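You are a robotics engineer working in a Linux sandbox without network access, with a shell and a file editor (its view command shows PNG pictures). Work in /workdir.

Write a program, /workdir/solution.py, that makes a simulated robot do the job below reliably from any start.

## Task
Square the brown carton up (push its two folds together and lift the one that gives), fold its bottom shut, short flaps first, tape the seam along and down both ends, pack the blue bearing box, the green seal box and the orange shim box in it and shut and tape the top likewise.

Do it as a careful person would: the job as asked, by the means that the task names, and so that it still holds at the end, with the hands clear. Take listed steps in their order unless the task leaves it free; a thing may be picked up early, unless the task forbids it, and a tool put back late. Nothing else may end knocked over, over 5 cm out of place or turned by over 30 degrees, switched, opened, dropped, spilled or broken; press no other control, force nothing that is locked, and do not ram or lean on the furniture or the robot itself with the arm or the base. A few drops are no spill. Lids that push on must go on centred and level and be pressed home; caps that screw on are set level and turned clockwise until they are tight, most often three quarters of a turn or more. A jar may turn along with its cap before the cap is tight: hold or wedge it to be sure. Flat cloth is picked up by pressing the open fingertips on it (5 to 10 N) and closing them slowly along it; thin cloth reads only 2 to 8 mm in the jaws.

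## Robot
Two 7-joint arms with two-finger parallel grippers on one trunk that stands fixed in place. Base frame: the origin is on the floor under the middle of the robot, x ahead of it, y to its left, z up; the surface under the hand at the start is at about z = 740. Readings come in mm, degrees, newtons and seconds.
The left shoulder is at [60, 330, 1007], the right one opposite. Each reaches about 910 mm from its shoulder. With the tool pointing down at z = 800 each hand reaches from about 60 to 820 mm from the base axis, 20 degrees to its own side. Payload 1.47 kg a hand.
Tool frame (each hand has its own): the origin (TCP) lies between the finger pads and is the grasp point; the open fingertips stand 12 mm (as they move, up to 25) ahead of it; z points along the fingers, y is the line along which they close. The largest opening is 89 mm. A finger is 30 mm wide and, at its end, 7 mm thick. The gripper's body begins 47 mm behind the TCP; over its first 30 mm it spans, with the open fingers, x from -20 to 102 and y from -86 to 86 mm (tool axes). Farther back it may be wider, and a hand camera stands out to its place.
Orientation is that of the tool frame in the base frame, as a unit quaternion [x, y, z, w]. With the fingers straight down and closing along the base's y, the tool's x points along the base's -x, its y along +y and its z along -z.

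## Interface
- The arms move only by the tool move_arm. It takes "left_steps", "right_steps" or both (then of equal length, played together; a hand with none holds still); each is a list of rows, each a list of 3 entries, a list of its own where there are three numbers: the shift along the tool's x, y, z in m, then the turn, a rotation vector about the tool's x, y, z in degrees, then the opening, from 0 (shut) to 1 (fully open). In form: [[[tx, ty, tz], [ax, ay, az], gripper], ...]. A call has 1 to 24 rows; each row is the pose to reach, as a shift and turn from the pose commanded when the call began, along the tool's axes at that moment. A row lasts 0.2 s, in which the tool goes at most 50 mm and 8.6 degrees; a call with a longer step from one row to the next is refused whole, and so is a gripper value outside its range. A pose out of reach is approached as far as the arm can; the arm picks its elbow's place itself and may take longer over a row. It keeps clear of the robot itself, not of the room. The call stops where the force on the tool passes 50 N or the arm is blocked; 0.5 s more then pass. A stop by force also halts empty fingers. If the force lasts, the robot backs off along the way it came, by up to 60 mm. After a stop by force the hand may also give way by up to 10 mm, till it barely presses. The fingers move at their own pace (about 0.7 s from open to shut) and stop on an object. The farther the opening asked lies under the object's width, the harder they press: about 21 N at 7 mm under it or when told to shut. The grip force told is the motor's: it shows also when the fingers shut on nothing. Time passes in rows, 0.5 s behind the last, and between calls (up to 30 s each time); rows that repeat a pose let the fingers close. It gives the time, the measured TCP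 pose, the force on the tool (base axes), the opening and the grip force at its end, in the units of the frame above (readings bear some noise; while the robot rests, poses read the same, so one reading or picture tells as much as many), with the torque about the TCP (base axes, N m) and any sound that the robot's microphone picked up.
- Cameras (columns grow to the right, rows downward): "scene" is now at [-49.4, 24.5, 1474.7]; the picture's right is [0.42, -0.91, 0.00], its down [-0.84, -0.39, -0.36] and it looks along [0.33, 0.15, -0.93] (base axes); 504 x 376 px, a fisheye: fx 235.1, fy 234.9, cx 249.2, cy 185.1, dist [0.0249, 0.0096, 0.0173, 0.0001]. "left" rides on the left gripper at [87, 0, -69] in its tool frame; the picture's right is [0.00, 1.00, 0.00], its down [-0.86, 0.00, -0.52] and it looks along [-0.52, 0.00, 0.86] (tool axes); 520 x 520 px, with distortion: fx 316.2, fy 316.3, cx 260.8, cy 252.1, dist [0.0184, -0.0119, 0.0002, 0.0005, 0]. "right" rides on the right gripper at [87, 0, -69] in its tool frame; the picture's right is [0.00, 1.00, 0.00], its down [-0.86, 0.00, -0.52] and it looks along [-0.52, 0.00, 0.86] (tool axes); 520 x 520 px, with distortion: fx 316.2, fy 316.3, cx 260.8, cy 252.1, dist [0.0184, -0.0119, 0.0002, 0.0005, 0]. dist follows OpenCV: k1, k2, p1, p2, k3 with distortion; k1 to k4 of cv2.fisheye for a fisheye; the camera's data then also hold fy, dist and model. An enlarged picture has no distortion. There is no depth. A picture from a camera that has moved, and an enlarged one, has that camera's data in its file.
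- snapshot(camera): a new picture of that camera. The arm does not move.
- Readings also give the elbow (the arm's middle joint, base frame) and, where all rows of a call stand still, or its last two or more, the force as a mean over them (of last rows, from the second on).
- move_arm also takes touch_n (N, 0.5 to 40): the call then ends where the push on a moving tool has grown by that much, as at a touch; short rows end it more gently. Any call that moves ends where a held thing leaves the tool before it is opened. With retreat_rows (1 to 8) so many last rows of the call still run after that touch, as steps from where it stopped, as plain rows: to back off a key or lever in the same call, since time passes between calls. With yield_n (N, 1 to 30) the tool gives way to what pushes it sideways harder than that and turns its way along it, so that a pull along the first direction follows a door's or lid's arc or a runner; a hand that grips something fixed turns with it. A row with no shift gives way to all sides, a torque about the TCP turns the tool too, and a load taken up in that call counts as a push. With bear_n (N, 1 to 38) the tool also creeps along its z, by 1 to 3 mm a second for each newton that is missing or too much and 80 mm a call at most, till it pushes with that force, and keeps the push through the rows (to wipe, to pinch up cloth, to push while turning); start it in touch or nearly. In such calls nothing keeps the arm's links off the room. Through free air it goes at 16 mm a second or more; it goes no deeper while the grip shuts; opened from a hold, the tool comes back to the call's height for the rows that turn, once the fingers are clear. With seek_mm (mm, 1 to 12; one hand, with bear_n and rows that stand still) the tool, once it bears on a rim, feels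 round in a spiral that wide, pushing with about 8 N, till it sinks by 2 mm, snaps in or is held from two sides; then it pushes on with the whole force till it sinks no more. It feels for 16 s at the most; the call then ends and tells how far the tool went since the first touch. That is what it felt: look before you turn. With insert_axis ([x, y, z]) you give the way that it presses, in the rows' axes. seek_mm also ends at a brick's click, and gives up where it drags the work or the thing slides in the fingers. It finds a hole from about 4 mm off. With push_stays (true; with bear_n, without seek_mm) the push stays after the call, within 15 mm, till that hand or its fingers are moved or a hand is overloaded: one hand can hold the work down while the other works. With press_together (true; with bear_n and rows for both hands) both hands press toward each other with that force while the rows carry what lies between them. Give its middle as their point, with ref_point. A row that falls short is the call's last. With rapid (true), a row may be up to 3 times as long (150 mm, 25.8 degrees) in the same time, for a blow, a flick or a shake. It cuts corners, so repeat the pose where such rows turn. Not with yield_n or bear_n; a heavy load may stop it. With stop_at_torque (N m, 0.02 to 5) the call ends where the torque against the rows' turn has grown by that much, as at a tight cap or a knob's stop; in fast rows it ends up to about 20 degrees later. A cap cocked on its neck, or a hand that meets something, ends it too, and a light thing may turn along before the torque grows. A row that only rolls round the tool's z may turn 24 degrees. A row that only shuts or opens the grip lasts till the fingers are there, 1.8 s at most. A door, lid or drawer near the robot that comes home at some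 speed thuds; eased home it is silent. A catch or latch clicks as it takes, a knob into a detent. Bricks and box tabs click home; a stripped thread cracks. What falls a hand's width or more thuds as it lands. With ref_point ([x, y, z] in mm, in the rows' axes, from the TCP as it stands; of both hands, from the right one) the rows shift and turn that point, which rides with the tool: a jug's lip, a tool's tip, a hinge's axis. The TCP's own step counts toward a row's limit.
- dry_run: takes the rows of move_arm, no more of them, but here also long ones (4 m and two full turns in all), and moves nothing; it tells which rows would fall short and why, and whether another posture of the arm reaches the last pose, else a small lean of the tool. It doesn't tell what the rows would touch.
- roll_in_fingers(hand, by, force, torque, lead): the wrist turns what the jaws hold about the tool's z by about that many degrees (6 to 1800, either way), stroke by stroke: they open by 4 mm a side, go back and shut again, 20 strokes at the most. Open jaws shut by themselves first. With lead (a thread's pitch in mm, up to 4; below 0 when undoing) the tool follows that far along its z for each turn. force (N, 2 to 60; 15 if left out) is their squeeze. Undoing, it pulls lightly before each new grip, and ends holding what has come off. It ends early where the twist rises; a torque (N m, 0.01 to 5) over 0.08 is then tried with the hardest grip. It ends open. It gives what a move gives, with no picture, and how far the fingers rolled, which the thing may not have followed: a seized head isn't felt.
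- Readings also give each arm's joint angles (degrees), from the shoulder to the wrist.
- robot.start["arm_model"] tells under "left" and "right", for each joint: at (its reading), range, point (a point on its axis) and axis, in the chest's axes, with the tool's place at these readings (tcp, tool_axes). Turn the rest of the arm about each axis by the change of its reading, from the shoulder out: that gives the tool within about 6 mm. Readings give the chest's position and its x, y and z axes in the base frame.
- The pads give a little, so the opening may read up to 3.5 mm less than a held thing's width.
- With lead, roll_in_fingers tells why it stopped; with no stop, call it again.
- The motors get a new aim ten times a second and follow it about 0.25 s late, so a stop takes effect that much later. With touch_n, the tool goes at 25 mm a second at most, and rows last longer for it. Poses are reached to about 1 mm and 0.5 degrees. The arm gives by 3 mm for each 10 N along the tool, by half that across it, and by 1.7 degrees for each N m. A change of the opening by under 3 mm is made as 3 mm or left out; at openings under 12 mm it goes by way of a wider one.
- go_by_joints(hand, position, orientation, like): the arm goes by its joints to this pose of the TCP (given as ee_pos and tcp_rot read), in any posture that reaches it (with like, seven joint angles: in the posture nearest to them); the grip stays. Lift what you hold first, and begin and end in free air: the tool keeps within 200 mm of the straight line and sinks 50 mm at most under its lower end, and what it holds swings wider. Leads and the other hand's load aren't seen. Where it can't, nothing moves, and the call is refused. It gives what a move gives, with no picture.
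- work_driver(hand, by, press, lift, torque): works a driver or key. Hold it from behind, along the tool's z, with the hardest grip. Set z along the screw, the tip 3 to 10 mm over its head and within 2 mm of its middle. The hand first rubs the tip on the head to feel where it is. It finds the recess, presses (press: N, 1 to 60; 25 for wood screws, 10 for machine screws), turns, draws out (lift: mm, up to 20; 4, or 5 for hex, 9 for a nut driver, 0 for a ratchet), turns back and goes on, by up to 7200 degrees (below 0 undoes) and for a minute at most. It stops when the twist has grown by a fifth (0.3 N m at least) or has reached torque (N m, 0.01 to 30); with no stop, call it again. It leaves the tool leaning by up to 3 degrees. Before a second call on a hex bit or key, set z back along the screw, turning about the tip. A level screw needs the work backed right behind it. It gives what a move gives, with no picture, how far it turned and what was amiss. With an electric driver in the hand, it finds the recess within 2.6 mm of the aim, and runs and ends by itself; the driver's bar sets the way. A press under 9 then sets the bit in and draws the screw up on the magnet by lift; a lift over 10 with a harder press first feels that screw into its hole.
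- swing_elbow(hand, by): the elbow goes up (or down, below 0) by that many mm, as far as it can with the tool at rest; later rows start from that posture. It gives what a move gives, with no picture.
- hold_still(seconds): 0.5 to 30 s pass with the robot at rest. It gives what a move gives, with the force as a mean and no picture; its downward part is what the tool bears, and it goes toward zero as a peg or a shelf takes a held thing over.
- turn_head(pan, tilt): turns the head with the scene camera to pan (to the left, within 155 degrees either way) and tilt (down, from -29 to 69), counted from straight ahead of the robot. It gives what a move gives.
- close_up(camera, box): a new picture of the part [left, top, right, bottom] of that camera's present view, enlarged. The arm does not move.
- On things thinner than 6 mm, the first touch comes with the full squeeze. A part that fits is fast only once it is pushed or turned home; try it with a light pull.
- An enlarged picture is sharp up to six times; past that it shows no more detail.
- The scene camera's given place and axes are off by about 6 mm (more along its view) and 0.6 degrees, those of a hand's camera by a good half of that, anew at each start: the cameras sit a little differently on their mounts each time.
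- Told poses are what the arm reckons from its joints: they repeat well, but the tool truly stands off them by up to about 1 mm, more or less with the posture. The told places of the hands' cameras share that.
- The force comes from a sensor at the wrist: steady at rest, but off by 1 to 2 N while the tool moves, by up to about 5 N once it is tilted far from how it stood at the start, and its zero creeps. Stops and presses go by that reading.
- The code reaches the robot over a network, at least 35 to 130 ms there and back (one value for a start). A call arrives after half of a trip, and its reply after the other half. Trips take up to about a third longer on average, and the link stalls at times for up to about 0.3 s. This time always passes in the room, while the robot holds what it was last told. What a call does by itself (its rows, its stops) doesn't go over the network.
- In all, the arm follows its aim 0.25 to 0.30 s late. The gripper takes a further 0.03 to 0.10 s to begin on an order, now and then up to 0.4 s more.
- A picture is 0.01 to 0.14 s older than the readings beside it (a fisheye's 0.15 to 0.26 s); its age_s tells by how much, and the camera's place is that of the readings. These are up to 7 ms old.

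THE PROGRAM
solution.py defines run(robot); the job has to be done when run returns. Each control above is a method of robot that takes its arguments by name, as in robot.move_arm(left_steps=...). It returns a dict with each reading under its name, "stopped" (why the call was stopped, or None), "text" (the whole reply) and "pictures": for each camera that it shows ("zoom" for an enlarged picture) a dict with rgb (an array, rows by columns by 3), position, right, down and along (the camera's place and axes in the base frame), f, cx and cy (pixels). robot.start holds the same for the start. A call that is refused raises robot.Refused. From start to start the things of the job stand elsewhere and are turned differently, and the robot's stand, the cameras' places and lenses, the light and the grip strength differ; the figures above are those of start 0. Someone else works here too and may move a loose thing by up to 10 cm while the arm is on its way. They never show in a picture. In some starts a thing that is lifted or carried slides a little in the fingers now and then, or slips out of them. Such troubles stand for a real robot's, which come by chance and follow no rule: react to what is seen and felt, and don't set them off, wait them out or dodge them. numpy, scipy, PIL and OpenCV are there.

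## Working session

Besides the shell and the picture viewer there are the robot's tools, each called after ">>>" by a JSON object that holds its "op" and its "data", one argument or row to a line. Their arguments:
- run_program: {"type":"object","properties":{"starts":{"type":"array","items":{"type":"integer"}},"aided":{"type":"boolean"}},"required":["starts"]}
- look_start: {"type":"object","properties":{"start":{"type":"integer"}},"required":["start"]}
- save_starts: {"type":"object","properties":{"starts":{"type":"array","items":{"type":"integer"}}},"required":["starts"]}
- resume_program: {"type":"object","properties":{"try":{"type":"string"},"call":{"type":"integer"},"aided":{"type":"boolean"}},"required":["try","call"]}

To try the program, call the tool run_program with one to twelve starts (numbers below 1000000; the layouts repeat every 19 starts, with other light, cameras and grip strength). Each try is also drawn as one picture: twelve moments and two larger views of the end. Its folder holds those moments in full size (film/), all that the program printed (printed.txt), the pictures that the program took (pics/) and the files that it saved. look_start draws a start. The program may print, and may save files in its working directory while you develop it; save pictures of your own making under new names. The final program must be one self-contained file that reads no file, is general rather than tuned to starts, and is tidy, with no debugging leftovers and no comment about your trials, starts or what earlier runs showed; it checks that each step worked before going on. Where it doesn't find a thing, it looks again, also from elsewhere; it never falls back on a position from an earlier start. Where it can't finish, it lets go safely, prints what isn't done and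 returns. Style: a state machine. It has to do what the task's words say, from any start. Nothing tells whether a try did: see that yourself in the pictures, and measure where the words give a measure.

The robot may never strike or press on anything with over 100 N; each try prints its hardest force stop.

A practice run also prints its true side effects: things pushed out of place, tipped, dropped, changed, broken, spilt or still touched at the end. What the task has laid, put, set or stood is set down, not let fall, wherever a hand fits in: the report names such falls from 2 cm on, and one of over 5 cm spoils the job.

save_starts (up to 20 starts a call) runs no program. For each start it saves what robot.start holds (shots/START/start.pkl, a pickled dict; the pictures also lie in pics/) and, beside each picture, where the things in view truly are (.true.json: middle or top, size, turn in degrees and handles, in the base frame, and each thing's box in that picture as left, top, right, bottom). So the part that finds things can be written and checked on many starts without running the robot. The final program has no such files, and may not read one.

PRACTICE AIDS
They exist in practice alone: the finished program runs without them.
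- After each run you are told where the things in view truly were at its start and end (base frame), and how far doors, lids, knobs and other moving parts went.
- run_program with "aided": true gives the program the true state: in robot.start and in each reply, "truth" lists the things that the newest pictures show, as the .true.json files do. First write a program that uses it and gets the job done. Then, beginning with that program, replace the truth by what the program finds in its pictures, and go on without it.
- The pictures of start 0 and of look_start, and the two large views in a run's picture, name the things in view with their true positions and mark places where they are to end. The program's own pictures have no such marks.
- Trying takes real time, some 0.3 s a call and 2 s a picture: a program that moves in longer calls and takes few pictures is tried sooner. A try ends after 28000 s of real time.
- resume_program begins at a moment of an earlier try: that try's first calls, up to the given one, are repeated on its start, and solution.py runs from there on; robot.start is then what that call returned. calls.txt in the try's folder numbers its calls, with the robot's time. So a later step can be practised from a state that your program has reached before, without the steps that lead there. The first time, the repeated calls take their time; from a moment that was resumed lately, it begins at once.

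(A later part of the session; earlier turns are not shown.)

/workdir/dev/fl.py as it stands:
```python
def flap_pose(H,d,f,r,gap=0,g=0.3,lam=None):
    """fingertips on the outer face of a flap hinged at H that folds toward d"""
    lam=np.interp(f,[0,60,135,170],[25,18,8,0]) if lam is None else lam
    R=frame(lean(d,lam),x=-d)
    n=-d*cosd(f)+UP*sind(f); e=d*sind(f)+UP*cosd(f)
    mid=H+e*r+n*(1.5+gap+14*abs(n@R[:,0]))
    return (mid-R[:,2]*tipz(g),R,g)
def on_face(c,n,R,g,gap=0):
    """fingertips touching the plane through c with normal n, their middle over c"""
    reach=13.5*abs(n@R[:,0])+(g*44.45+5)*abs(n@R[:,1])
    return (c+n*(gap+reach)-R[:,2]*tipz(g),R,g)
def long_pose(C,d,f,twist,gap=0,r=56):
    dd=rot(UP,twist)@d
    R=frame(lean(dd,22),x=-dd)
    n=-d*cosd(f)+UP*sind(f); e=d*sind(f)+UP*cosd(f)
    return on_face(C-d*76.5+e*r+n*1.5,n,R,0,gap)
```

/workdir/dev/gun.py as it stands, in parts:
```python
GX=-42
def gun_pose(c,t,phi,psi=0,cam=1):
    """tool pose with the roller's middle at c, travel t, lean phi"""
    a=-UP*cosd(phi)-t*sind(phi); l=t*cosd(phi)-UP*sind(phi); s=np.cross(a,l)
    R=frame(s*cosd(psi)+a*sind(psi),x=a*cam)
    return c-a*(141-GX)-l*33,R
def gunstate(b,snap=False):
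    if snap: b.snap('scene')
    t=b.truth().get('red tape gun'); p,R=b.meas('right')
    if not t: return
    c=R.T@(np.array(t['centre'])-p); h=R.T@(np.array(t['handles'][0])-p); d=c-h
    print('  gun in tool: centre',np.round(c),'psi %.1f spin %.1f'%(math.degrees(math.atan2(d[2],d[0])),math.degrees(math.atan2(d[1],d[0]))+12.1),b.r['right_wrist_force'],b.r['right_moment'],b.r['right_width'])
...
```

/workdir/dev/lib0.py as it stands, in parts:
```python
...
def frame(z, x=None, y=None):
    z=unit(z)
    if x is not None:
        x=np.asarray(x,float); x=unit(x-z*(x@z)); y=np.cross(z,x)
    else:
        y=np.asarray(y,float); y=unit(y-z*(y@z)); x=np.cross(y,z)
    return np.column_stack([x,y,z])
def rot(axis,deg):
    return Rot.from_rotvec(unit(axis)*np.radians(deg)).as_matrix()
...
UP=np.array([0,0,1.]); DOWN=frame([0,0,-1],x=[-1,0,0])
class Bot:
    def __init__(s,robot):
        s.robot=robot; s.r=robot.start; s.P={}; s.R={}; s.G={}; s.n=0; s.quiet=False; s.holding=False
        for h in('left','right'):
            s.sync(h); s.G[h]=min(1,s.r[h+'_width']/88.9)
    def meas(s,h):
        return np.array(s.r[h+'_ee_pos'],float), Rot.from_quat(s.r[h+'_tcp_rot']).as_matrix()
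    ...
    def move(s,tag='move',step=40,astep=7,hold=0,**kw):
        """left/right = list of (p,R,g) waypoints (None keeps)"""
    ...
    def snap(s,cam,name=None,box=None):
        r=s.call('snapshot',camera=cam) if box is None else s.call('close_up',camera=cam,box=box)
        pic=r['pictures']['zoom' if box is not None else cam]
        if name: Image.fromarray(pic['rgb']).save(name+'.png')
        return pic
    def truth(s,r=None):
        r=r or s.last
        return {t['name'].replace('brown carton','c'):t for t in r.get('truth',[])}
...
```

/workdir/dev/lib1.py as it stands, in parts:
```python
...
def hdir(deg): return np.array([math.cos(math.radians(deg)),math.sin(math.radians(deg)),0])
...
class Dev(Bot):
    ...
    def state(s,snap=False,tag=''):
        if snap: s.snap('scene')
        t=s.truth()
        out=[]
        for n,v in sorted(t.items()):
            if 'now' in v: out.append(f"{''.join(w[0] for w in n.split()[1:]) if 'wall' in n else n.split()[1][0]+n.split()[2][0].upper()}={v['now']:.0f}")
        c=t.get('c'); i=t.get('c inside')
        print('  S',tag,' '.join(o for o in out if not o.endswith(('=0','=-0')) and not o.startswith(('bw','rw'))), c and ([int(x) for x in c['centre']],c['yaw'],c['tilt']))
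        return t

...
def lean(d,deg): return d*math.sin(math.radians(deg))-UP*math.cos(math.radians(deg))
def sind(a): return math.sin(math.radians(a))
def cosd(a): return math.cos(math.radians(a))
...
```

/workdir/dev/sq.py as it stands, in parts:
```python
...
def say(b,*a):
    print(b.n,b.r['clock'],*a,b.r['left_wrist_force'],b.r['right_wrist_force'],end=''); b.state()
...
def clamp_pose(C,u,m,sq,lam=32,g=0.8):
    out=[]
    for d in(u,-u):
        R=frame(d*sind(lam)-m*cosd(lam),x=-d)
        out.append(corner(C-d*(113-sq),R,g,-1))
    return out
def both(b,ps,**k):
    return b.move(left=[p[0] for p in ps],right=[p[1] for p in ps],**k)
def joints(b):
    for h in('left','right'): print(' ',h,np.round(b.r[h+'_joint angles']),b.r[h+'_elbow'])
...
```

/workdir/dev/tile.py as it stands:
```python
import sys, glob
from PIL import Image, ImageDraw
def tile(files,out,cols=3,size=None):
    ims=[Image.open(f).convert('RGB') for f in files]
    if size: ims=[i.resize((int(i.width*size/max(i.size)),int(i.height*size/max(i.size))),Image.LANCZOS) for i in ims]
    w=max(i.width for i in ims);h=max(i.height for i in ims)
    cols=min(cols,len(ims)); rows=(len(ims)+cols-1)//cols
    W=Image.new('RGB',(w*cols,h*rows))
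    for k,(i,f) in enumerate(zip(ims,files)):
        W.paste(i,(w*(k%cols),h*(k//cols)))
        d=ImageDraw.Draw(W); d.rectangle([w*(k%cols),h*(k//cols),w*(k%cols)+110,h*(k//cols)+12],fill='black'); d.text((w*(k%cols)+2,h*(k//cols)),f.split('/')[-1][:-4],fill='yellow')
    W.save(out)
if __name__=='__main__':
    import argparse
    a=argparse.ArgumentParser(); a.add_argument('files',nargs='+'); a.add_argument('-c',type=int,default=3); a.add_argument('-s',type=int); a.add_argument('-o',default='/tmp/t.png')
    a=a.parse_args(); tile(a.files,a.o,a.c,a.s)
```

>>> {"op": "resume_program", "data": {
  "try": "019_start14",
  "call": 58,
  "aided": true
}}

```text
start 14: the program ran to its end; ended at 165 s after 15 calls; force stops 0; side effects: sp carton back bottom is still touched; sp carton front bottom is still touched; sp gun is still touched; picture: runs/020_start14/film.png
truly, at the start (base frame, mm): brown carton middle [520.0, -17.0, 742.0], turned -88.0 degrees; blue bearing box middle [411.0, 273.0, 758.0], turned 81.0 degrees; brown carton inside top [478.0, -19.0, 818.0], turned -88.0 degrees; green seal box middle [598.0, 271.0, 750.0], turned 84.0 degrees; orange shim box middle [378.0, 175.0, 752.0], turned 175.0 degrees; brown carton back wall middle [526.0, -167.0, 751.0], turned to 178.0 degrees (shut 90.0, open 0.0); brown carton back top flap middle [612.0, -164.0, 751.0], turned to 0.0 degrees (shut 90.0, open 0.0); brown carton back bottom flap middle [440.0, -171.0, 751.0], turned to 0.0 degrees (shut 90.0, open 0.0); brown carton front top flap middle [606.0, -14.0, 742.0], turned to 0.0 degrees (shut 90.0, open 0.0); brown carton left wall middle [518.0, 18.0, 748.0], turned to 2.0 degrees (shut 90.0, open 0.0); brown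 carton front bottom flap middle [433.0, -21.0, 742.0], turned to 0.0 degrees (shut 90.0, open 0.0); brown carton left top flap middle [601.0, 21.0, 748.0], turned to 0.0 degrees (shut 90.0, open 0.0); brown carton left bottom flap middle [436.0, 14.0, 748.0], turned to 0.0 degrees (shut 90.0, open 0.0); carton leaflet middle [822.0, -24.0, 873.0], turned -75.0 degrees; red tape gun middle [534.0, -492.0, 769.0], turned 1.0 degrees
truly, at the end (base frame, mm): brown carton middle [407.0, -38.0, 864.0], turned -93.0 degrees; blue bearing box middle [411.0, 273.0, 758.0], turned 81.0 degrees; brown carton inside top [483.0, -41.0, 906.0], turned -93.0 degrees; green seal box middle [598.0, 271.0, 750.0], turned 84.0 degrees; orange shim box middle [378.0, 175.0, 752.0], turned 175.0 degrees; brown carton left bottom flap middle [487.0, 33.0, 908.0], turned to 90.8 degrees (shut 90.0, open 0.0); red tape gun middle [470.0, -319.0, 987.0], turned 86.0 degrees; brown carton back bottom flap middle [522.0, -41.0, 915.0], turned to 86.2 degrees (shut 90.0, open 0.0); brown carton front bottom flap middle [445.0, -39.0, 914.0], turned to 87.3 degrees (shut 90.0, open 0.0); brown carton left wall middle [488.0, 71.0, 864.0], turned to 90.6 degrees (shut 90.0, open 0.0); brown carton back wall middle [560.0, -43.0, 864.0], turned to 89.4 degrees (shut 90.0, open 0.0); brown carton right bottom flap middle [480.0, -114.0, 907.0], turned to 91.6 degrees (shut 90.0, open 0.0); brown carton left top flap middle [488.0, 71.0, 781.0], turned to -0.0 degrees (shut 90.0, open 0.0); brown carton back top flap middle [559.0, -43.0, 778.0], turned to 1.1 degrees (shut 90.0, open 0.0); brown carton right wall middle [478.0, -152.0, 864.0], turned to 90.6 degrees (shut 90.0, open 0.0);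 brown carton front top flap middle [407.0, -38.0, 778.0], turned to 0.6 degrees (shut 90.0, open 0.0)
truly, parts that move: brown carton back wall turns from 90 (shut) to 0 (open) degrees: 178 at the start, 88.8 to 178 on the way, 89.4 at the end; brown carton back top flap turns from 90 (shut) to 0 (open) degrees: 0 at the start, 0 to 2.7 on the way, 1.1 at the end; brown carton back bottom flap turns from 90 (shut) to 0 (open) degrees: 0 at the start, 0 to 90.4 on the way, 86.2 at the end; brown carton front top flap turns from 90 (shut) to 0 (open) degrees: 0 at the start, -1 to 1.1 on the way, 0.6 at the end; brown carton left wall turns from 90 (shut) to 0 (open) degrees: 2 at the start, 2 to 91.2 on the way, 90.6 at the end; brown carton front bottom flap turns from 90 (shut) to 0 (open) degrees: 0 at the start, 0 to 90.4 on the way, 87.3 at the end; brown carton left top flap turns from 90 (shut) to 0 (open) degrees: 0 at the start, 0 to 0 on the way, -0 at the end; brown carton left bottom flap turns from 90 (shut) to 0 (open) degrees: 0 at the start, 0 to 91.3 on the way, 90.8 at the end
5 143.2 held [-0.6, -1.0, 7.6] [0.4, 0.3, 0.5]  S  bB=86 bT=1 fB=87 lB=91 lw=91 rB=92 ([407, -38, 864], -93.0, 90)
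[488.2, 23.9, 943.6] [486.87  24.4  939.05]
  gun in tool: centre [ 44. -18.   0.] psi 0.7 spin 1.2 [0.0, -0.2, -4.0] [-0.04, 0.17, -0.03] 22.0
  left [  1.   6.  28. 120.  28.  47.  97.] [136.0, 304.0, 1293.9]
  right [-34.  13.   2. 113.  70. 116.  50.] [158.0, -391.9, 1281.1]
      right hand out of reach, approached as far as the arm can: row 15 (row 15: the arm would meet the robot's body; short by 24.0 mm and 0.0 degrees)
  gun in tool: centre [ 45. -18.   1.] psi 0.5 spin 1.3 [0.3, -0.5, -3.4] [-0.02, 0.22, 0.04] 22.0
  left [  1.   6.  28. 120.  28.  47.  97.] [136.0, 304.0, 1293.9]
  right [-47. -72.  69. 168. 176.  35.  92.] [-90.8, -95.9, 1113.9]
```

```bash
cd /workdir; python3 dev/tile.py runs/020_start14/pics/*_zoom.png runs/020_start14/film/08* runs/020_start14/film/11* -c 3
```

```text
(no output)
```

View /tmp/t.png

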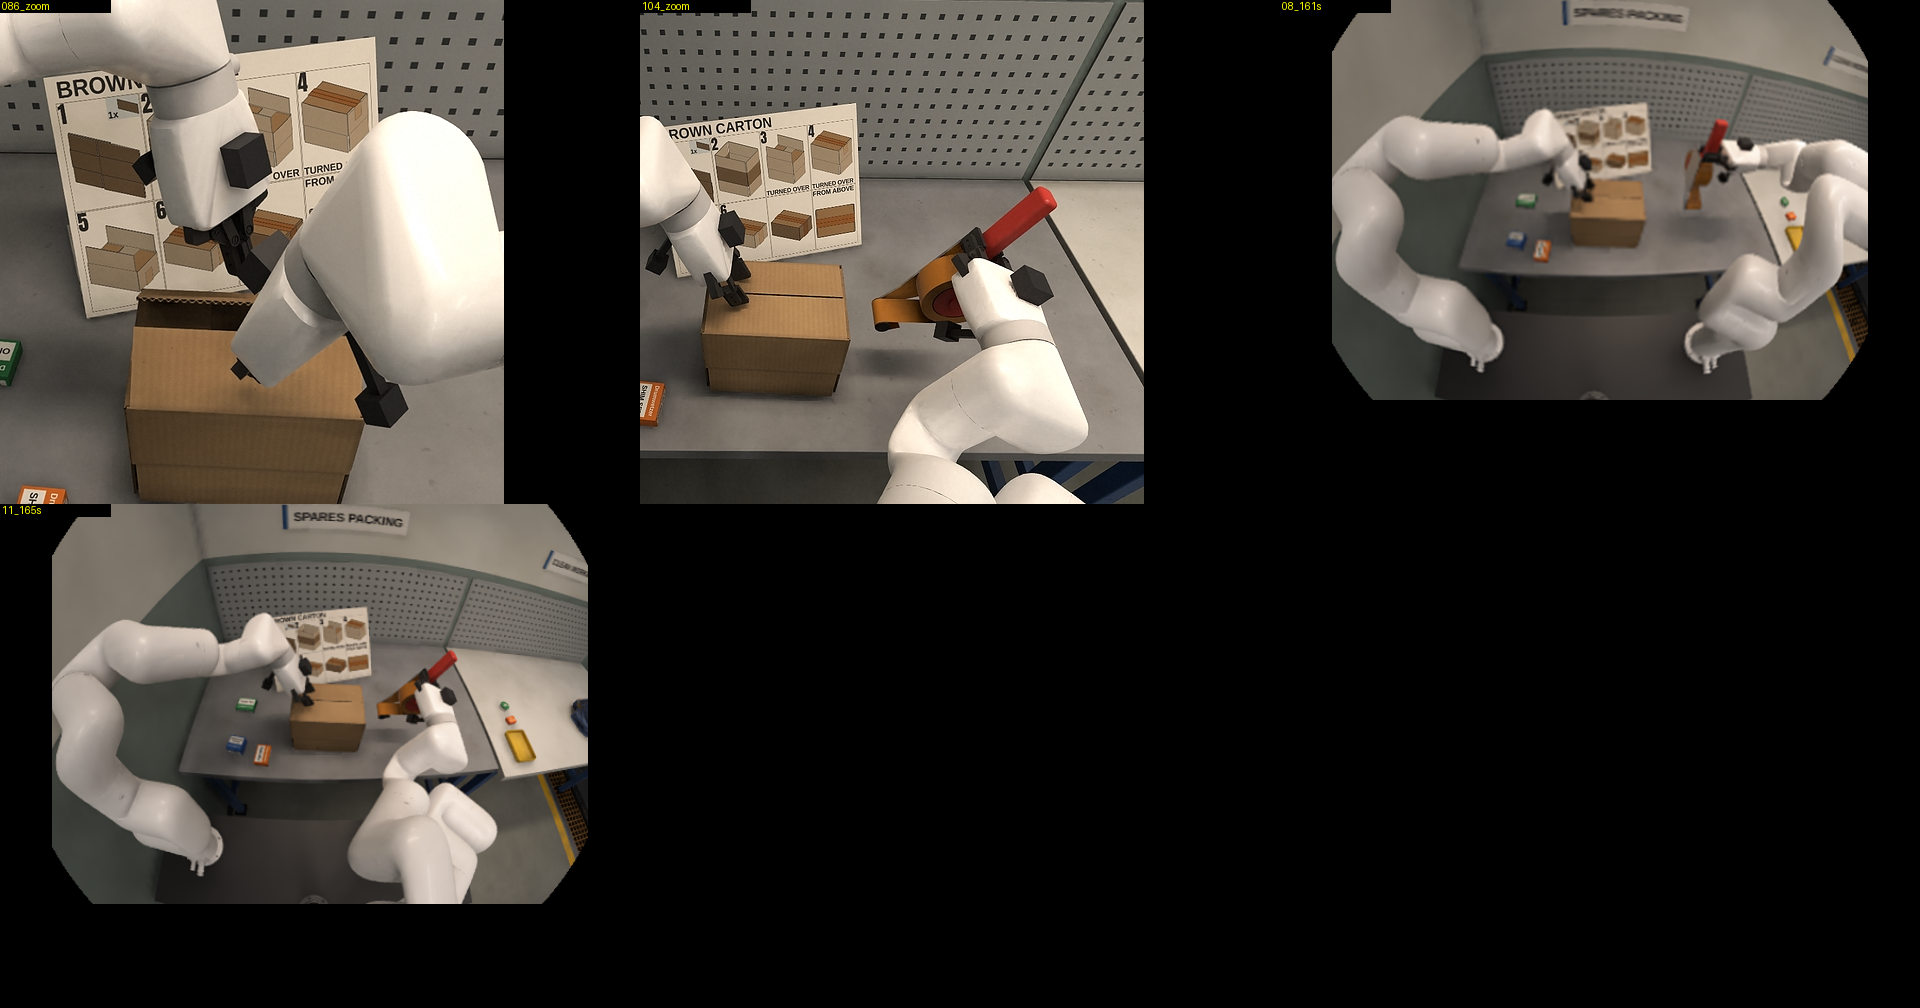

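```bash
cd /workdir/dev; cat > e2.py <<'E'
def run(robot):
    b=Dev(robot); b.quiet=True; b.holding=True; b.snap('scene')
    t=hdir(87); C=np.array([483.5,-40,916.])
    def go(*seq,**k):
        b.move(right=[gun_pose(C+t*x+UP*z,t,phi) for x,z,phi in seq],**k)
        p,R=b.meas('right'); c=p+R@[141-GX,33,0]-C
        print(b.n,seq[-1],np.round([c@t,c[2]],1),b.r['right_wrist_force'],b.r['right_moment'],b.r['left_wrist_force'],end=''); b.state()
    go((-140,-55,-8),hold=3)
    for x in(-130,-126,-123,-120,-117): 
        go((x,-55,-8),step=3,hold=3)
    for z in(-45,-30,-15,0):
        go((-118,z,-8),step=4,hold=3)
    gunstate(b)
    b.snap('scene',box=[240,110,340,210])
    go((-117,6,-5),(-113,9,0),step=3,hold=3)
    for x in(-100,-80,-50):
        go((x,9,5),step=4,hold=3)
    gunstate(b)
    b.snap('scene',box=[240,110,340,210])
E
./mk.sh lib0.py kin.py cam.py model.py lib1.py sq.py fl.py gun.py e2.py
```

```text
(no output)
```

>>> {"op": "resume_program", "data": {
  "try": "020_start14",
  "call": 73,
  "aided": true
}}

```text
start 14: the program ran to its end; ended at 192 s after 17 calls; force stops 0; side effects: sp carton back bottom is still touched; sp carton front bottom is still touched; picture: runs/021_start14/film.png
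truly, at the start (base frame, mm): brown carton middle [520.0, -17.0, 742.0], turned -88.0 degrees; blue bearing box middle [411.0, 273.0, 758.0], turned 81.0 degrees; brown carton inside top [478.0, -19.0, 818.0], turned -88.0 degrees; green seal box middle [598.0, 271.0, 750.0], turned 84.0 degrees; orange shim box middle [378.0, 175.0, 752.0], turned 175.0 degrees; brown carton back wall middle [526.0, -167.0, 751.0], turned to 178.0 degrees (shut 90.0, open 0.0); brown carton back top flap middle [612.0, -164.0, 751.0], turned to 0.0 degrees (shut 90.0, open 0.0); brown carton back bottom flap middle [440.0, -171.0, 751.0], turned to 0.0 degrees (shut 90.0, open 0.0); brown carton front top flap middle [606.0, -14.0, 742.0], turned to 0.0 degrees (shut 90.0, open 0.0); brown carton left wall middle [518.0, 18.0, 748.0], turned to 2.0 degrees (shut 90.0, open 0.0); brown carton front bottom flap middle [433.0, -21.0, 742.0], turned to 0.0 degrees (shut 90.0, open 0.0); brown carton left top flap middle [601.0, 21.0, 748.0], turned to 0.0 degrees (shut 90.0, open 0.0); brown carton left bottom flap middle [436.0, 14.0, 748.0], turned to 0.0 degrees (shut 90.0, open 0.0); carton leaflet middle [822.0, -24.0, 873.0], turned -75.0 degrees; red tape gun middle [534.0, -492.0, 769.0], turned 1.0 degrees
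truly, at the end (base frame, mm): brown carton middle [407.0, -37.0, 864.0], turned -93.0 degrees; blue bearing box middle [411.0, 273.0, 758.0], turned 81.0 degrees; brown carton inside top [483.0, -41.0, 906.0], turned -93.0 degrees; green seal box middle [598.0, 271.0, 750.0], turned 84.0 degrees; orange shim box middle [378.0, 175.0, 752.0], turned 175.0 degrees; brown carton left bottom flap middle [487.0, 34.0, 908.0], turned to 90.8 degrees (shut 90.0, open 0.0); brown carton back bottom flap middle [522.0, -41.0, 915.0], turned to 86.3 degrees (shut 90.0, open 0.0); brown carton front bottom flap middle [445.0, -39.0, 914.0], turned to 87.4 degrees (shut 90.0, open 0.0); brown carton left wall middle [488.0, 72.0, 864.0], turned to 90.5 degrees (shut 90.0, open 0.0); brown carton back wall middle [560.0, -43.0, 864.0], turned to 89.5 degrees (shut 90.0, open 0.0); brown carton right bottom flap middle [480.0, -114.0, 907.0], turned to 91.6 degrees (shut 90.0, open 0.0); brown carton back top flap middle [560.0, -43.0, 778.0], turned to 1.0 degrees (shut 90.0, open 0.0); brown carton front top flap middle [407.0, -37.0, 778.0], turned to 0.6 degrees (shut 90.0, open 0.0); carton leaflet middle [822.0, -24.0, 873.0], turned -75.0 degrees; red tape gun middle [437.0, -478.0, 789.0], turned 74.0 degrees
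truly, parts that move: brown carton back wall turns from 90 (shut) to 0 (open) degrees: 178 at the start, 89.4 to 178 on the way, 89.5 at the end; brown carton back top flap turns from 90 (shut) to 0 (open) degrees: 0 at the start, 0 to 1.3 on the way, 1 at the end; brown carton back bottom flap turns from 90 (shut) to 0 (open) degrees: 0 at the start, 0 to 86.3 on the way, 86.3 at the end; brown carton front top flap turns from 90 (shut) to 0 (open) degrees: 0 at the start, 0 to 0.6 on the way, 0.6 at the end; brown carton left wall turns from 90 (shut) to 0 (open) degrees: 2 at the start, 2 to 90.6 on the way, 90.5 at the end; brown carton front bottom flap turns from 90 (shut) to 0 (open) degrees: 0 at the start, 0 to 87.4 on the way, 87.4 at the end; brown carton left top flap turns from 90 (shut) to 0 (open) degrees: 0 at the start, 0 to 0 on the way, -0 at the end; brown carton left bottom flap turns from 90 (shut) to 0 (open) degrees: 0 at the start, 0 to 90.9 on the way, 90.8 at the end
-140, -55, -8) [-138.5  -54.1] [0.1, -1.8, 1.0] [0.02, 0.18, 0.05] [-0.3, -0.4, 6.8]  S  bB=86 bT=1 fB=87 fT=1 lB=91 lw=90 rB=92 ([407, -37, 864], -93.0, 90)
3 (-130, -55, -8) [-129.  -54.] [0.3, -2.1, 1.0] [0.01, 0.21, 0.1] [-0.5, -0.5, 6.7]  S  bB=86 bT=1 fB=87 fT=1 lB=91 lw=90 rB=92 ([407, -37, 864], -93.0, 90)
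4 (-126, -55, -8) [-125.7  -53.9] [0.5, -1.5, 1.2] [0.0, 0.19, 0.0] [-0.2, -0.1, 6.7]  S  bB=86 bT=1 fB=87 fT=1 lB=91 lw=90 rB=92 ([407, -37, 864], -93.0, 90)
5 (-123, -55, -8) [-121.8  -54.3] [0.2, -1.8, 0.9] [-0.03, 0.18, 0.06] [-0.4, 0.0, 7.0]  S  bB=86 bT=1 fB=87 fT=1 lB=91 lw=90 rB=92 ([407, -37, 864], -93.0, 90)
6 (-120, -55, -8) [-119.4  -53.9] [0.0, -1.9, 3.0] [-0.03, 0.19, -0.01] [-0.1, -0.2, 6.7]  S  bB=86 bT=1 fB=87 fT=1 lB=91 lw=90 rB=92 ([407, -37, 864], -93.0, 90)
7 (-117, -55, -8) [-116.7  -53.6] [0.2, -2.1, 3.3] [-0.04, 0.13, -0.01] [-0.2, -0.1, 6.8]  S  bB=86 bT=1 fB=87 fT=1 lB=91 lw=90 rB=92 ([407, -37, 864], -93.0, 90)
8 (-118, -45, -8) [-116.9  -43.2] [0.8, -1.3, 2.5] [-0.01, 0.16, -0.03] [-0.3, 0.0, 6.8]  S  bB=86 bT=1 fB=87 fT=1 lB=91 lw=90 rB=92 ([407, -37, 864], -93.0, 90)
9 (-118, -30, -8) [-116.3  -29.4] [0.5, -0.4, 0.6] [0.02, 0.18, 0.02] [-0.3, -0.1, 6.6]  S  bB=86 bT=1 fB=87 fT=1 lB=91 lw=90 rB=92 rT=1 ([407, -37, 864], -93.0, 90)
10 (-118, -15, -8) [-116.8  -14.4] [0.3, -0.1, 0.7] [0.03, 0.21, -0.01] [-0.1, -0.2, 6.9]  S  bB=86 bT=1 fB=87 fT=1 lB=91 lw=90 rB=92 rT=1 ([407, -37, 864], -93.0, 90)
11 (-118, 0, -8) [-117.     0.8] [0.4, -0.3, 0.6] [0.02, 0.17, 0.01] [-0.2, 0.1, 6.6]  S  bB=86 bT=1 fB=87 fT=1 lB=91 lw=90 rB=92 rT=1 ([407, -37, 864], -93.0, 90)
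13 (-113, 9, 0) [-111.9   10.2] [0.5, 0.0, 0.3] [0.02, 0.12, -0.03] [0.0, 0.0, 6.7]  S  bB=86 bT=1 fB=87 fT=1 lB=91 lw=90 rB=92 ([407, -37, 864], -93.0, 90)
14 (-100, 9, 5) [-99.    9.8] [0.5, -0.1, 0.8] [0.03, 0.21, -0.02] [-0.2, -0.1, 6.8]  S  bB=86 bT=1 fB=87 fT=1 lB=91 lw=90 rB=92 ([407, -37, 864], -93.0, 90)
15 (-80, 9, 5) [-79.5  10.4] [0.2, -0.4, 0.9] [0.03, 0.23, 0.04] [-0.3, 0.0, 6.9]  S  bB=86 bT=1 fB=87 fT=1 lB=91 lw=90 rB=92 ([407, -37, 864], -93.0, 90)
      right hand out of reach, approached as far as the arm can: row 1 (row 1: the arm would meet the robot's body; short by 4.0 mm and 0.0 degrees)
16 (-50, 9, 5) [-79.4  10.4] [0.2, -0.5, 0.7] [0.02, 0.19, 0.05] [-0.3, 0.1, 6.8]  S  bB=86 bT=1 fB=87 fT=1 lB=91 lw=90 rB=92 ([407, -37, 864], -93.0, 90)
  gun in tool: centre [ 350. -314.  -24.] psi 140.0 spin 117.5 [0.2, -0.5, 0.7] [0.02, 0.19, 0.05] 22.0
```

```bash
cd /workdir/dev; sed -i "s/s.sync(h); s.G\[h\]=min(1,s.r\[h+'_width'\]\/88.9)/s.sync(h); s.G[h]=0 if s.r[h+'_gripper_force']>10 else min(1,s.r[h+'_width']\/88.9)/" lib0.py; grep -n "gripper_force'\]>10" lib0.py | wc -l
python3 - <<'E'
s=open('lib1.py').read()
old=s[s.index("        out=[]"):s.index("        return t")]
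new='''        now={(''.join(w[0] for w in n.split()[1:]) if 'wall' in n else n.split()[1][0]+n.split()[2][0].upper()):round(v['now']) for n,v in sorted(t.items()) if 'now' in v}
        c=t.get('c')
        if c: now['c']=([int(x) for x in c['centre']],c['yaw'],c['tilt'])
        old=getattr(s,'seen',{}); s.seen=dict(old)
        out=[]
        for k,v in now.items():
            if k in('bw','rw'): continue
            if (v!=old.get(k) if k=='c' else abs(v-old.get(k,0))>=2): out.append(f'{k}={v}'); s.seen[k]=v
        print(' ',tag,' '.join(out))
'''
open('lib1.py','w').write(s.replace(old,new))
E
./mk.sh lib0.py kin.py cam.py model.py lib1.py sq.py fl.py gun.py e2.py
```

```text
1
```

>>> {"op": "resume_program", "data": {
  "try": "020_start14",
  "call": 73,
  "aided": true
}}

```text
start 14: the program ran to its end; ended at 192 s after 17 calls; force stops 0; side effects: sp carton back bottom is still touched; sp carton front bottom is still touched; sp gun is still touched; picture: runs/022_start14/film.png
truly, at the start (base frame, mm): brown carton middle [520.0, -17.0, 742.0], turned -88.0 degrees; blue bearing box middle [411.0, 273.0, 758.0], turned 81.0 degrees; brown carton inside top [478.0, -19.0, 818.0], turned -88.0 degrees; green seal box middle [598.0, 271.0, 750.0], turned 84.0 degrees; orange shim box middle [378.0, 175.0, 752.0], turned 175.0 degrees; brown carton back wall middle [526.0, -167.0, 751.0], turned to 178.0 degrees (shut 90.0, open 0.0); brown carton back top flap middle [612.0, -164.0, 751.0], turned to 0.0 degrees (shut 90.0, open 0.0); brown carton back bottom flap middle [440.0, -171.0, 751.0], turned to 0.0 degrees (shut 90.0, open 0.0); brown carton front top flap middle [606.0, -14.0, 742.0], turned to 0.0 degrees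 (shut 90.0, open 0.0); brown carton left wall middle [518.0, 18.0, 748.0], turned to 2.0 degrees (shut 90.0, open 0.0); brown carton front bottom flap middle [433.0, -21.0, 742.0], turned to 0.0 degrees (shut 90.0, open 0.0); brown carton left top flap middle [601.0, 21.0, 748.0], turned to 0.0 degrees (shut 90.0, open 0.0); brown carton left bottom flap middle [436.0, 14.0, 748.0], turned to 0.0 degrees (shut 90.0, open 0.0); carton leaflet middle [822.0, -24.0, 873.0], turned -75.0 degrees; red tape gun middle [534.0, -492.0, 769.0], turned 1.0 degrees
truly, at the end (base frame, mm): brown carton middle [407.0, -34.0, 864.0], turned -93.0 degrees; blue bearing box middle [411.0, 273.0, 758.0], turned 81.0 degrees; brown carton inside top [483.0, -37.0, 906.0], turned -93.0 degrees; green seal box middle [598.0, 271.0, 750.0], turned 84.0 degrees; orange shim box middle [378.0, 175.0, 752.0], turned 175.0 degrees; brown carton left bottom flap middle [487.0, 37.0, 908.0], turned to 90.8 degrees (shut 90.0, open 0.0); red tape gun middle [476.0, -169.0, 1072.0], turned -92.0 degrees; brown carton back bottom flap middle [522.0, -38.0, 915.0], turned to 86.3 degrees (shut 90.0, open 0.0); brown carton front bottom flap middle [445.0, -36.0, 913.0], turned to 88.1 degrees (shut 90.0, open 0.0); brown carton left wall middle [489.0, 75.0, 864.0], turned to 90.3 degrees (shut 90.0, open 0.0); brown carton back wall middle [560.0, -40.0, 864.0], turned to 89.7 degrees (shut 90.0, open 0.0); brown carton right bottom flap middle [480.0, -111.0, 907.0], turned to 91.6 degrees (shut 90.0, open 0.0); brown carton left top flap middle [489.0, 75.0, 781.0], turned to -0.0 degrees (shut 90.0, open 0.0); brown carton right wall middle [478.0, -149.0, 864.0], turned to 90.3 degrees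 (shut 90.0, open 0.0); brown carton front top flap middle [407.0, -34.0, 778.0], turned to 0.5 degrees (shut 90.0, open 0.0); carton leaflet middle [822.0, -24.0, 873.0], turned -75.0 degrees
truly, parts that move: brown carton back wall turns from 90 (shut) to 0 (open) degrees: 178 at the start, 89.3 to 178 on the way, 89.7 at the end; brown carton back top flap turns from 90 (shut) to 0 (open) degrees: 0 at the start, 0 to 0 on the way, 0 at the end; brown carton back bottom flap turns from 90 (shut) to 0 (open) degrees: 0 at the start, 0 to 86.3 on the way, 86.3 at the end; brown carton front top flap turns from 90 (shut) to 0 (open) degrees: 0 at the start, 0 to 0.6 on the way, 0.5 at the end; brown carton left wall turns from 90 (shut) to 0 (open) degrees: 2 at the start, 2 to 90.7 on the way, 90.3 at the end; brown carton front bottom flap turns from 90 (shut) to 0 (open) degrees: 0 at the start, 0 to 88.1 on the way, 88.1 at the end; brown carton left top flap turns from 90 (shut) to 0 (open) degrees: 0 at the start, 0 to 0 on the way, -0 at the end; brown carton left bottom flap turns from 90 (shut) to 0 (open) degrees: 0 at the start, 0 to 90.8 on the way, 90.8 at the end
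2 (-140, -55, -8) [-139.   -53.8] [0.2, -0.3, -3.6] [0.07, 0.17, 0.02] [-0.2, -0.4, 6.9]   bB=86 fB=87 lB=91 lw=91 rB=92 c=([407, -38, 864], -93.0, 90)
3 (-130, -55, -8) [-129.   -54.3] [0.1, -0.8, -3.4] [0.07, 0.21, 0.09] [-0.5, -0.8, 6.7]   
4 (-126, -55, -8) [-126.2  -54.9] [0.1, -1.0, -3.3] [-0.06, 0.22, 0.01] [-0.2, -0.7, 6.8]   
5 (-123, -55, -8) [-125.6  -55. ] [0.0, -2.9, -3.4] [-0.39, 0.26, 0.05] [-0.3, -0.1, 6.8]   
6 (-120, -55, -8) [-124.7  -56.1] [0.1, -3.8, -2.9] [-0.55, 0.25, 0.05] [-0.3, 0.2, 6.9]   c=([406, -37, 864], -93.0, 90)
7 (-117, -55, -8) [-123.1  -55.9] [0.0, -4.8, -3.5] [-0.71, 0.21, 0.09] [-0.2, 1.1, 7.0]   c=([406, -36, 864], -93.0, 90)
8 (-118, -45, -8) [-122.9  -46.1] [0.3, -4.1, -4.0] [-0.63, 0.18, 0.05] [-0.2, 1.0, 6.7]   
      heard: rip
9 (-118, -30, -8) [-123.   -30.9] [0.4, -4.3, -3.7] [-0.6, 0.17, 0.09] [-0.4, 1.4, 6.8]   
10 (-118, -15, -8) [-122.9  -15.6] [0.4, -4.3, -3.0] [-0.57, 0.21, 0.09] [-0.5, 1.2, 7.0]   
11 (-118, 0, -8) [-122.5   -0.7] [-0.1, -3.6, -3.2] [-0.53, 0.19, 0.03] [-0.4, 1.2, 6.8]   
  gun in tool: centre [ 45. -18.   1.] psi 0.3 spin 0.7 [-0.1, -3.6, -3.2] [-0.53, 0.19, 0.03] 22.0
      heard: rip
13 (-113, 9, 0) [-115.3    9.6] [0.6, -3.3, -2.8] [-0.43, 0.17, 0.0] [-0.2, 1.4, 6.9]   
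14 (-100, 9, 5) [-109.5   10.5] [0.0, -7.2, -0.6] [-1.1, 0.29, 0.02] [0.1, 2.8, 6.3]   c=([407, -34, 864], -93.0, 90)
15 (-80, 9, 5) [-91.   11.1] [0.0, -7.6, 1.5] [-1.24, 0.24, -0.02] [-0.2, 3.9, 6.7]   
      right hand out of reach, approached as far as the arm can: row 1 (row 1: the arm would meet the robot's body; short by 4.0 mm and 0.0 degrees)
16 (-50, 9, 5) [-91.   11.1] [0.1, -7.7, 1.5] [-1.24, 0.26, -0.01] [-0.5, 3.9, 6.5]   
  gun in tool: centre [ 44. -23.   0.] psi 0.2 spin -5.1 [0.1, -7.7, 1.5] [-1.24, 0.26, -0.01] 25.6
```

```bash
cd /workdir; python3 dev/tile.py $(ls runs/022_start14/pics/*_zoom.png | tail -2) -c 3
```

```text
(no output)
```

View /tmp/t.png

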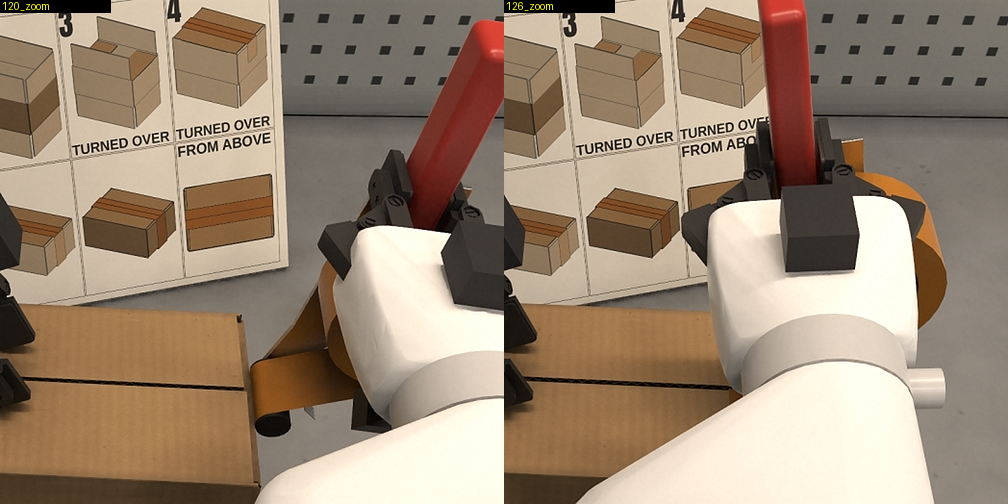

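```bash
cd /workdir/dev; cat > gun.py <<'E'
GX=-47; PSI=25
GRIP_R=frame([sind(PSI),0,cosd(PSI)],x=[1,0,0]); GRIP_P=np.array([GX-141,19-52,0.])-GRIP_R[:,2]*5
def gun_axes(t,phi):
    a=-UP*cosd(phi)-t*sind(phi); l=t*cosd(phi)-UP*sind(phi)
    return np.column_stack([a,l,np.cross(a,l)])
def hand_for(c,A): return c+A@GRIP_P,A@GRIP_R
def gun_pose(c,t,phi): return hand_for(c,gun_axes(t,phi))
def roller(b):
    p,R=b.meas('right'); A=R@GRIP_R.T
    return p-A@GRIP_P,A
def gunstate(b,snap=False):
    if snap: b.snap('scene')
    t=b.truth().get('red tape gun'); p,R=roller(b)
    if not t: return
    c=R.T@(np.array(t['centre'])-p)+[141,52,0]; h=R.T@(np.array(t['handles'][0])-p)+[141,52,0]; d=c-h
    print('  gun off',np.round(c),'psi %.1f spin %.1f'%(math.degrees(math.atan2(d[2],d[0])),math.degrees(math.atan2(d[1],d[0]))+11.5),b.r['right_wrist_force'],b.r['right_moment'],b.r['right_width'])
def pick_gun(b,O,a):
    l=np.cross(a,UP); A=np.column_stack([a,l,-UP]); G,R=hand_for(O+a*141+l*52,A)
    b.move(right=[(G+UP*200,frame(-UP,x=l))])
    b.move(right=[(G-R[:,2]*60,R,0.6)],hold=1)
    b.move(right=[(G,)],step=15,hold=1)
    b.move(right=[(G,None,0)],hold=3); b.holding=True
    W=G-R[:,2]*200
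    path=[]
    for r in np.linspace(0,90,7)[1:]:
        Rr=rot(a,r)@R
        path.append((W+UP*(25 if r<20 else 30)+a*r+Rr[:,2]*200,Rr))
    b.move(right=path,step=48,astep=8)
    b.move(right=[(b.P['right']+UP*120,rot(-l,90)@b.R['right'])])
def hold_flaps(b,C,t,x=55,deep=6):
    R=frame(lean(-t,25),x=t); c=C+t*x
    b.move(left=[on_face(c,UP,R,0.75,90),on_face(c,UP,R,0.75,50)])
    b.move(left=[on_face(c,UP,R,0.75,30),on_face(c,UP,R,0.65,15),on_face(c,UP,R,0.55,3),on_face(c,UP,R,0.55,-deep)],step=4,hold=2)
def shift(b,C0,C1,u0,u1,sq=4):
    def pose(f,sq,dz=0):
        a0=math.atan2(u0[1],u0[0]); a1=math.atan2(u1[1],u1[0]); u=hdir(math.degrees(a0+(a1-a0)*f))
        return clamp_pose(C0*(1-f)+C1*f+UP*dz,u,UP,sq)
    both(b,[pose(0,-40,130),pose(0,-25)])
    both(b,[pose(0,-8)],step=10); both(b,[pose(0,sq)],step=2,hold=2); say(b,'clamped')
    both(b,[pose(f,sq,6) for f in np.linspace(0,1,7)]+[pose(1,sq)],step=12,hold=1); say(b,'shifted'); joints(b)
    both(b,[pose(1,-4),pose(1,-10)],step=3); both(b,[pose(1,-35),pose(1,-35,110)],step=25); say(b,'free')
E
cat > e2.py <<'E'
def run(robot):
    b=Dev(robot); b.quiet=True; b.snap('scene')
    t=hdir(135); C=np.array([490,-40,914.])
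    b.move(left=[(b.P['left']+UP*40,)],right=[(b.P['right']+UP*40,)])
    shift(b,np.array([483.5,-40,864]),C-UP*50,hdir(-93),-t)
    hold_flaps(b,C,t); say(b,'held')
    pick_gun(b,np.array([534,-492,769.]),hdir(1)); gunstate(b,True); joints(b)
    p,R=gun_pose(C-t*160-UP*55,t,-10)
    b.move(right=[(p+UP*40,R),(p,R)],hold=2); gunstate(b,True); joints(b)
    def go(*seq,**k):
        b.move(right=[gun_pose(C+t*x+UP*z,t,phi) for x,z,phi in seq],**k)
        c=roller(b)[0]-C; F=b.r['right_wrist_force']
        print(b.n,seq[-1],np.round([c@t,c[2]],1),np.round([F@t,F[2]],1),b.r['left_wrist_force'],end=''); b.state()
    go((-130,-55,-10),step=10,hold=2)
    go((-119,-55,-10),step=3,hold=3)
    go((-119,-2,-10),step=5,hold=2)
    go((-119,8,-5),(-115,14,0),(-105,14,5),step=3,hold=2)
    go((-100,9,10),step=3,hold=2)
    go((-60,9,10),(-20,9,10),step=5,hold=2); gunstate(b)
    b.snap('scene',box=[215,105,325,215]); joints(b)
    b.move(left=[(b.P['left']+UP*15,)],step=3,hold=3); say(b,'let go')
    b.snap('left')
    b.move(left=[(b.P['left']+UP*60,),(b.P['left']+[80,230,80],)]); say(b,'away')
    go((40,9,15),(100,9,30),step=6,hold=2); joints(b)
    b.snap('scene',box=[215,105,325,215])
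E
./mk.sh lib0.py kin.py cam.py model.py lib1.py sq.py fl.py gun.py e2.py
```

```text
(no output)
```

>>> {"op": "resume_program", "data": {
  "try": "019_start14",
  "call": 58,
  "aided": true
}}

```text
start 14: the program ran to its end; ended at 208 s after 34 calls; force stops 0; side effects: sp gun is still touched; picture: runs/023_start14/film.png
truly, at the start (base frame, mm): brown carton middle [520.0, -17.0, 742.0], turned -88.0 degrees; blue bearing box middle [411.0, 273.0, 758.0], turned 81.0 degrees; brown carton inside top [478.0, -19.0, 818.0], turned -88.0 degrees; green seal box middle [598.0, 271.0, 750.0], turned 84.0 degrees; orange shim box middle [378.0, 175.0, 752.0], turned 175.0 degrees; brown carton back wall middle [526.0, -167.0, 751.0], turned to 178.0 degrees (shut 90.0, open 0.0); brown carton back top flap middle [612.0, -164.0, 751.0], turned to 0.0 degrees (shut 90.0, open 0.0); brown carton back bottom flap middle [440.0, -171.0, 751.0], turned to 0.0 degrees (shut 90.0, open 0.0); brown carton front top flap middle [606.0, -14.0, 742.0], turned to 0.0 degrees (shut 90.0, open 0.0); brown carton left wall middle [518.0, 18.0, 748.0], turned to 2.0 degrees (shut 90.0, open 0.0); brown carton front bottom flap middle [433.0, -21.0, 742.0], turned to 0.0 degrees (shut 90.0, open 0.0); brown carton left top flap middle [601.0, 21.0, 748.0], turned to 0.0 degrees (shut 90.0, open 0.0); brown carton left bottom flap middle [436.0, 14.0, 748.0], turned to 0.0 degrees (shut 90.0, open 0.0); carton leaflet middle [822.0, -24.0, 873.0], turned -75.0 degrees; red tape gun middle [534.0, -492.0, 769.0], turned 1.0 degrees
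truly, at the end (base frame, mm): brown carton middle [436.0, -95.0, 864.0], turned -44.0 degrees; blue bearing box middle [411.0, 273.0, 758.0], turned 81.0 degrees; brown carton inside top [490.0, -40.0, 906.0], turned -44.0 degrees; green seal box middle [598.0, 271.0, 750.0], turned 84.0 degrees; orange shim box middle [378.0, 175.0, 752.0], turned 175.0 degrees; red tape gun middle [404.0, 50.0, 1072.0], turned -31.0 degrees; brown carton left bottom flap middle [437.0, 11.0, 907.0], turned to 91.3 degrees (shut 90.0, open 0.0); brown carton front bottom flap middle [457.0, -73.0, 935.0], turned to 53.3 degrees (shut 90.0, open 0.0); brown carton left wall middle [410.0, 38.0, 864.0], turned to 89.2 degrees (shut 90.0, open 0.0); brown carton back bottom flap middle [518.0, -13.0, 912.0], turned to 90.4 degrees (shut 90.0, open 0.0); brown carton back wall middle [545.0, 14.0, 864.0], turned to 90.8 degrees (shut 90.0, open 0.0); brown carton right bottom flap middle [543.0, -91.0, 907.0], turned to 91.7 degrees (shut 90.0, open 0.0); brown carton left top flap middle [410.0, 38.0, 781.0], turned to -0.0 degrees (shut 90.0, open 0.0); brown carton right wall middle [571.0, -118.0, 864.0], turned to 89.2 degrees (shut 90.0, open 0.0); brown carton front top flap middle [437.0, -94.0, 778.0], turned to 1.5 degrees (shut 90.0, open 0.0); carton leaflet middle [822.0, -24.0, 873.0], turned -75.0 degrees
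truly, parts that move: brown carton back wall turns from 90 (shut) to 0 (open) degrees: 178 at the start, 89.5 to 178 on the way, 90.8 at the end; brown carton back top flap turns from 90 (shut) to 0 (open) degrees: 0 at the start, 0 to 1.3 on the way, 1.3 at the end; brown carton back bottom flap turns from 90 (shut) to 0 (open) degrees: 0 at the start, 0 to 90.4 on the way, 90.4 at the end; brown carton front top flap turns from 90 (shut) to 0 (open) degrees: 0 at the start, 0 to 1.6 on the way, 1.5 at the end; brown carton left wall turns from 90 (shut) to 0 (open) degrees: 2 at the start, 2 to 90.5 on the way, 89.2 at the end; brown carton front bottom flap turns from 90 (shut) to 0 (open) degrees: 0 at the start, 0 to 90.4 on the way, 53.3 at the end; brown carton left top flap turns from 90 (shut) to 0 (open) degrees: 0 at the start, 0 to 0 on the way, -0 at the end; brown carton left bottom flap turns from 90 (shut) to 0 (open) degrees: 0 at the start, 0 to 91.3 on the way, 91.3 at the end
5 141.8 clamped [-0.7, 8.0, -0.6] [0.1, -7.9, 0.3]   bB=51 fB=51 lB=91 lw=90 rB=92 c=([409, -36, 864], -93.0, 90)
6 145.4 shifted [-4.6, 6.1, 2.3] [6.5, -5.9, 0.2]   c=([437, -95, 865], -44.0, 90)
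  left [  1. -10.  48. 153.  70.   5. 117.] [44.0, 291.0, 1301.9]
  right [10. 37. -1. 82. 26. 81. 46.] [275.1, -291.9, 1209.0]
[7] t=146.8 move left p=[390.5  60.2 870.5] e=[ 3.1 -2.4 -0.5] a=0.3 F=[0.9, -0.2, -0.7] w=71.2 row 5 (left hand): the held thing left the tool
[7] t=146.8 move right p=[ 590.4 -139.   869.6] e=[-2.2  3.6 -1.4] a=0.4 F=[0.2, 0.3, 0.1] w=71.2 row 5 (left hand): the held thing left the tool
9 149.8 free [0.4, -0.1, -0.7] [0.2, 0.0, -0.1]   c=([436, -94, 864], -44.0, 90)
11 155.4 held [-1.2, 0.9, 10.1] [0.7, -0.1, 0.1]   bB=90 fB=90 c=([437, -94, 864], -44.0, 90)
  gun off [3. 2. 3.] psi 6.5 spin 1.6 [0.1, 0.2, -3.7] [-0.1, 0.17, 0.02] 22.0
  left [-26. -12.  66. 136.  29.  26. 153.] [45.2, 270.0, 1298.1]
  right [ -2.  21. -30.  88.  65. 111.  59.] [206.0, -360.0, 1264.9]
  gun off [3. 1. 3.] psi 6.4 spin 1.2 [0.4, -0.2, -3.5] [-0.04, 0.18, 0.01] 22.0
  left [-26. -12.  66. 136.  29.  26. 153.] [45.2, 270.0, 1298.1]
  right [ 20.   3. -18. 121.  90.  43.  77.] [127.1, -323.0, 1296.9]
21 (-130, -55, -10) [-129.9  -55.2] [-0.3 -3.3] [0.5, -0.5, 8.6]   
22 (-119, -55, -10) [-124.4  -55.7] [-3.8 -3.7] [0.5, 0.0, 9.0]   
23 (-119, -2, -10) [-123.9   -3.3] [-3.7 -4.2] [-0.4, 0.0, 8.9]   
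25 (-105, 14, 5) [-103.9   15.7] [-1.1  2.6] [0.2, -0.2, 8.6]   
26 (-100, 9, 10) [-101.8   14.9] [-1.3  7.1] [0.4, -0.4, 8.5]   
27 (-20, 9, 10) [-22.2  15.1] [-1.9  7.5] [0.3, -0.1, 8.3]   
  gun off [3. 1. 3.] psi 6.4 spin 1.0 [1.5, -1.2, 7.5] [-0.11, -0.01, 0.02] 22.0
  left [-26. -12.  66. 136.  29.  26. 154.] [45.2, 270.0, 1298.1]
  right [ 33. -21.   6. 135.  98.   2.  72.] [10.9, -355.1, 1300.1]
29 197.1 let go [0.6, 0.4, -0.7] [1.5, -0.8, 7.0]   
31 199.5 away [0.5, -0.1, -0.8] [0.6, -0.6, 7.9]   
33 (100, 9, 30) [96.1 13.2] [-1.2  4.8] [0.7, 0.5, -0.3]   fB=53 fT=2 c=([436, -95, 864], -44.0, 90)
  left [-26. -17.  29. 128.  32.  51. 121.] [33.9, 289.0, 1301.0]
  right [-11. -35.  72. 126. 133. -12.  54.] [-82.9, -251.1, 1256.0]
```

```bash
cd /workdir; python3 dev/tile.py $(ls runs/023_start14/pics/*_zoom.png | tail -2) $(ls runs/023_start14/pics/*_left.png | tail -1) -c 3
```

```text
(no output)
```

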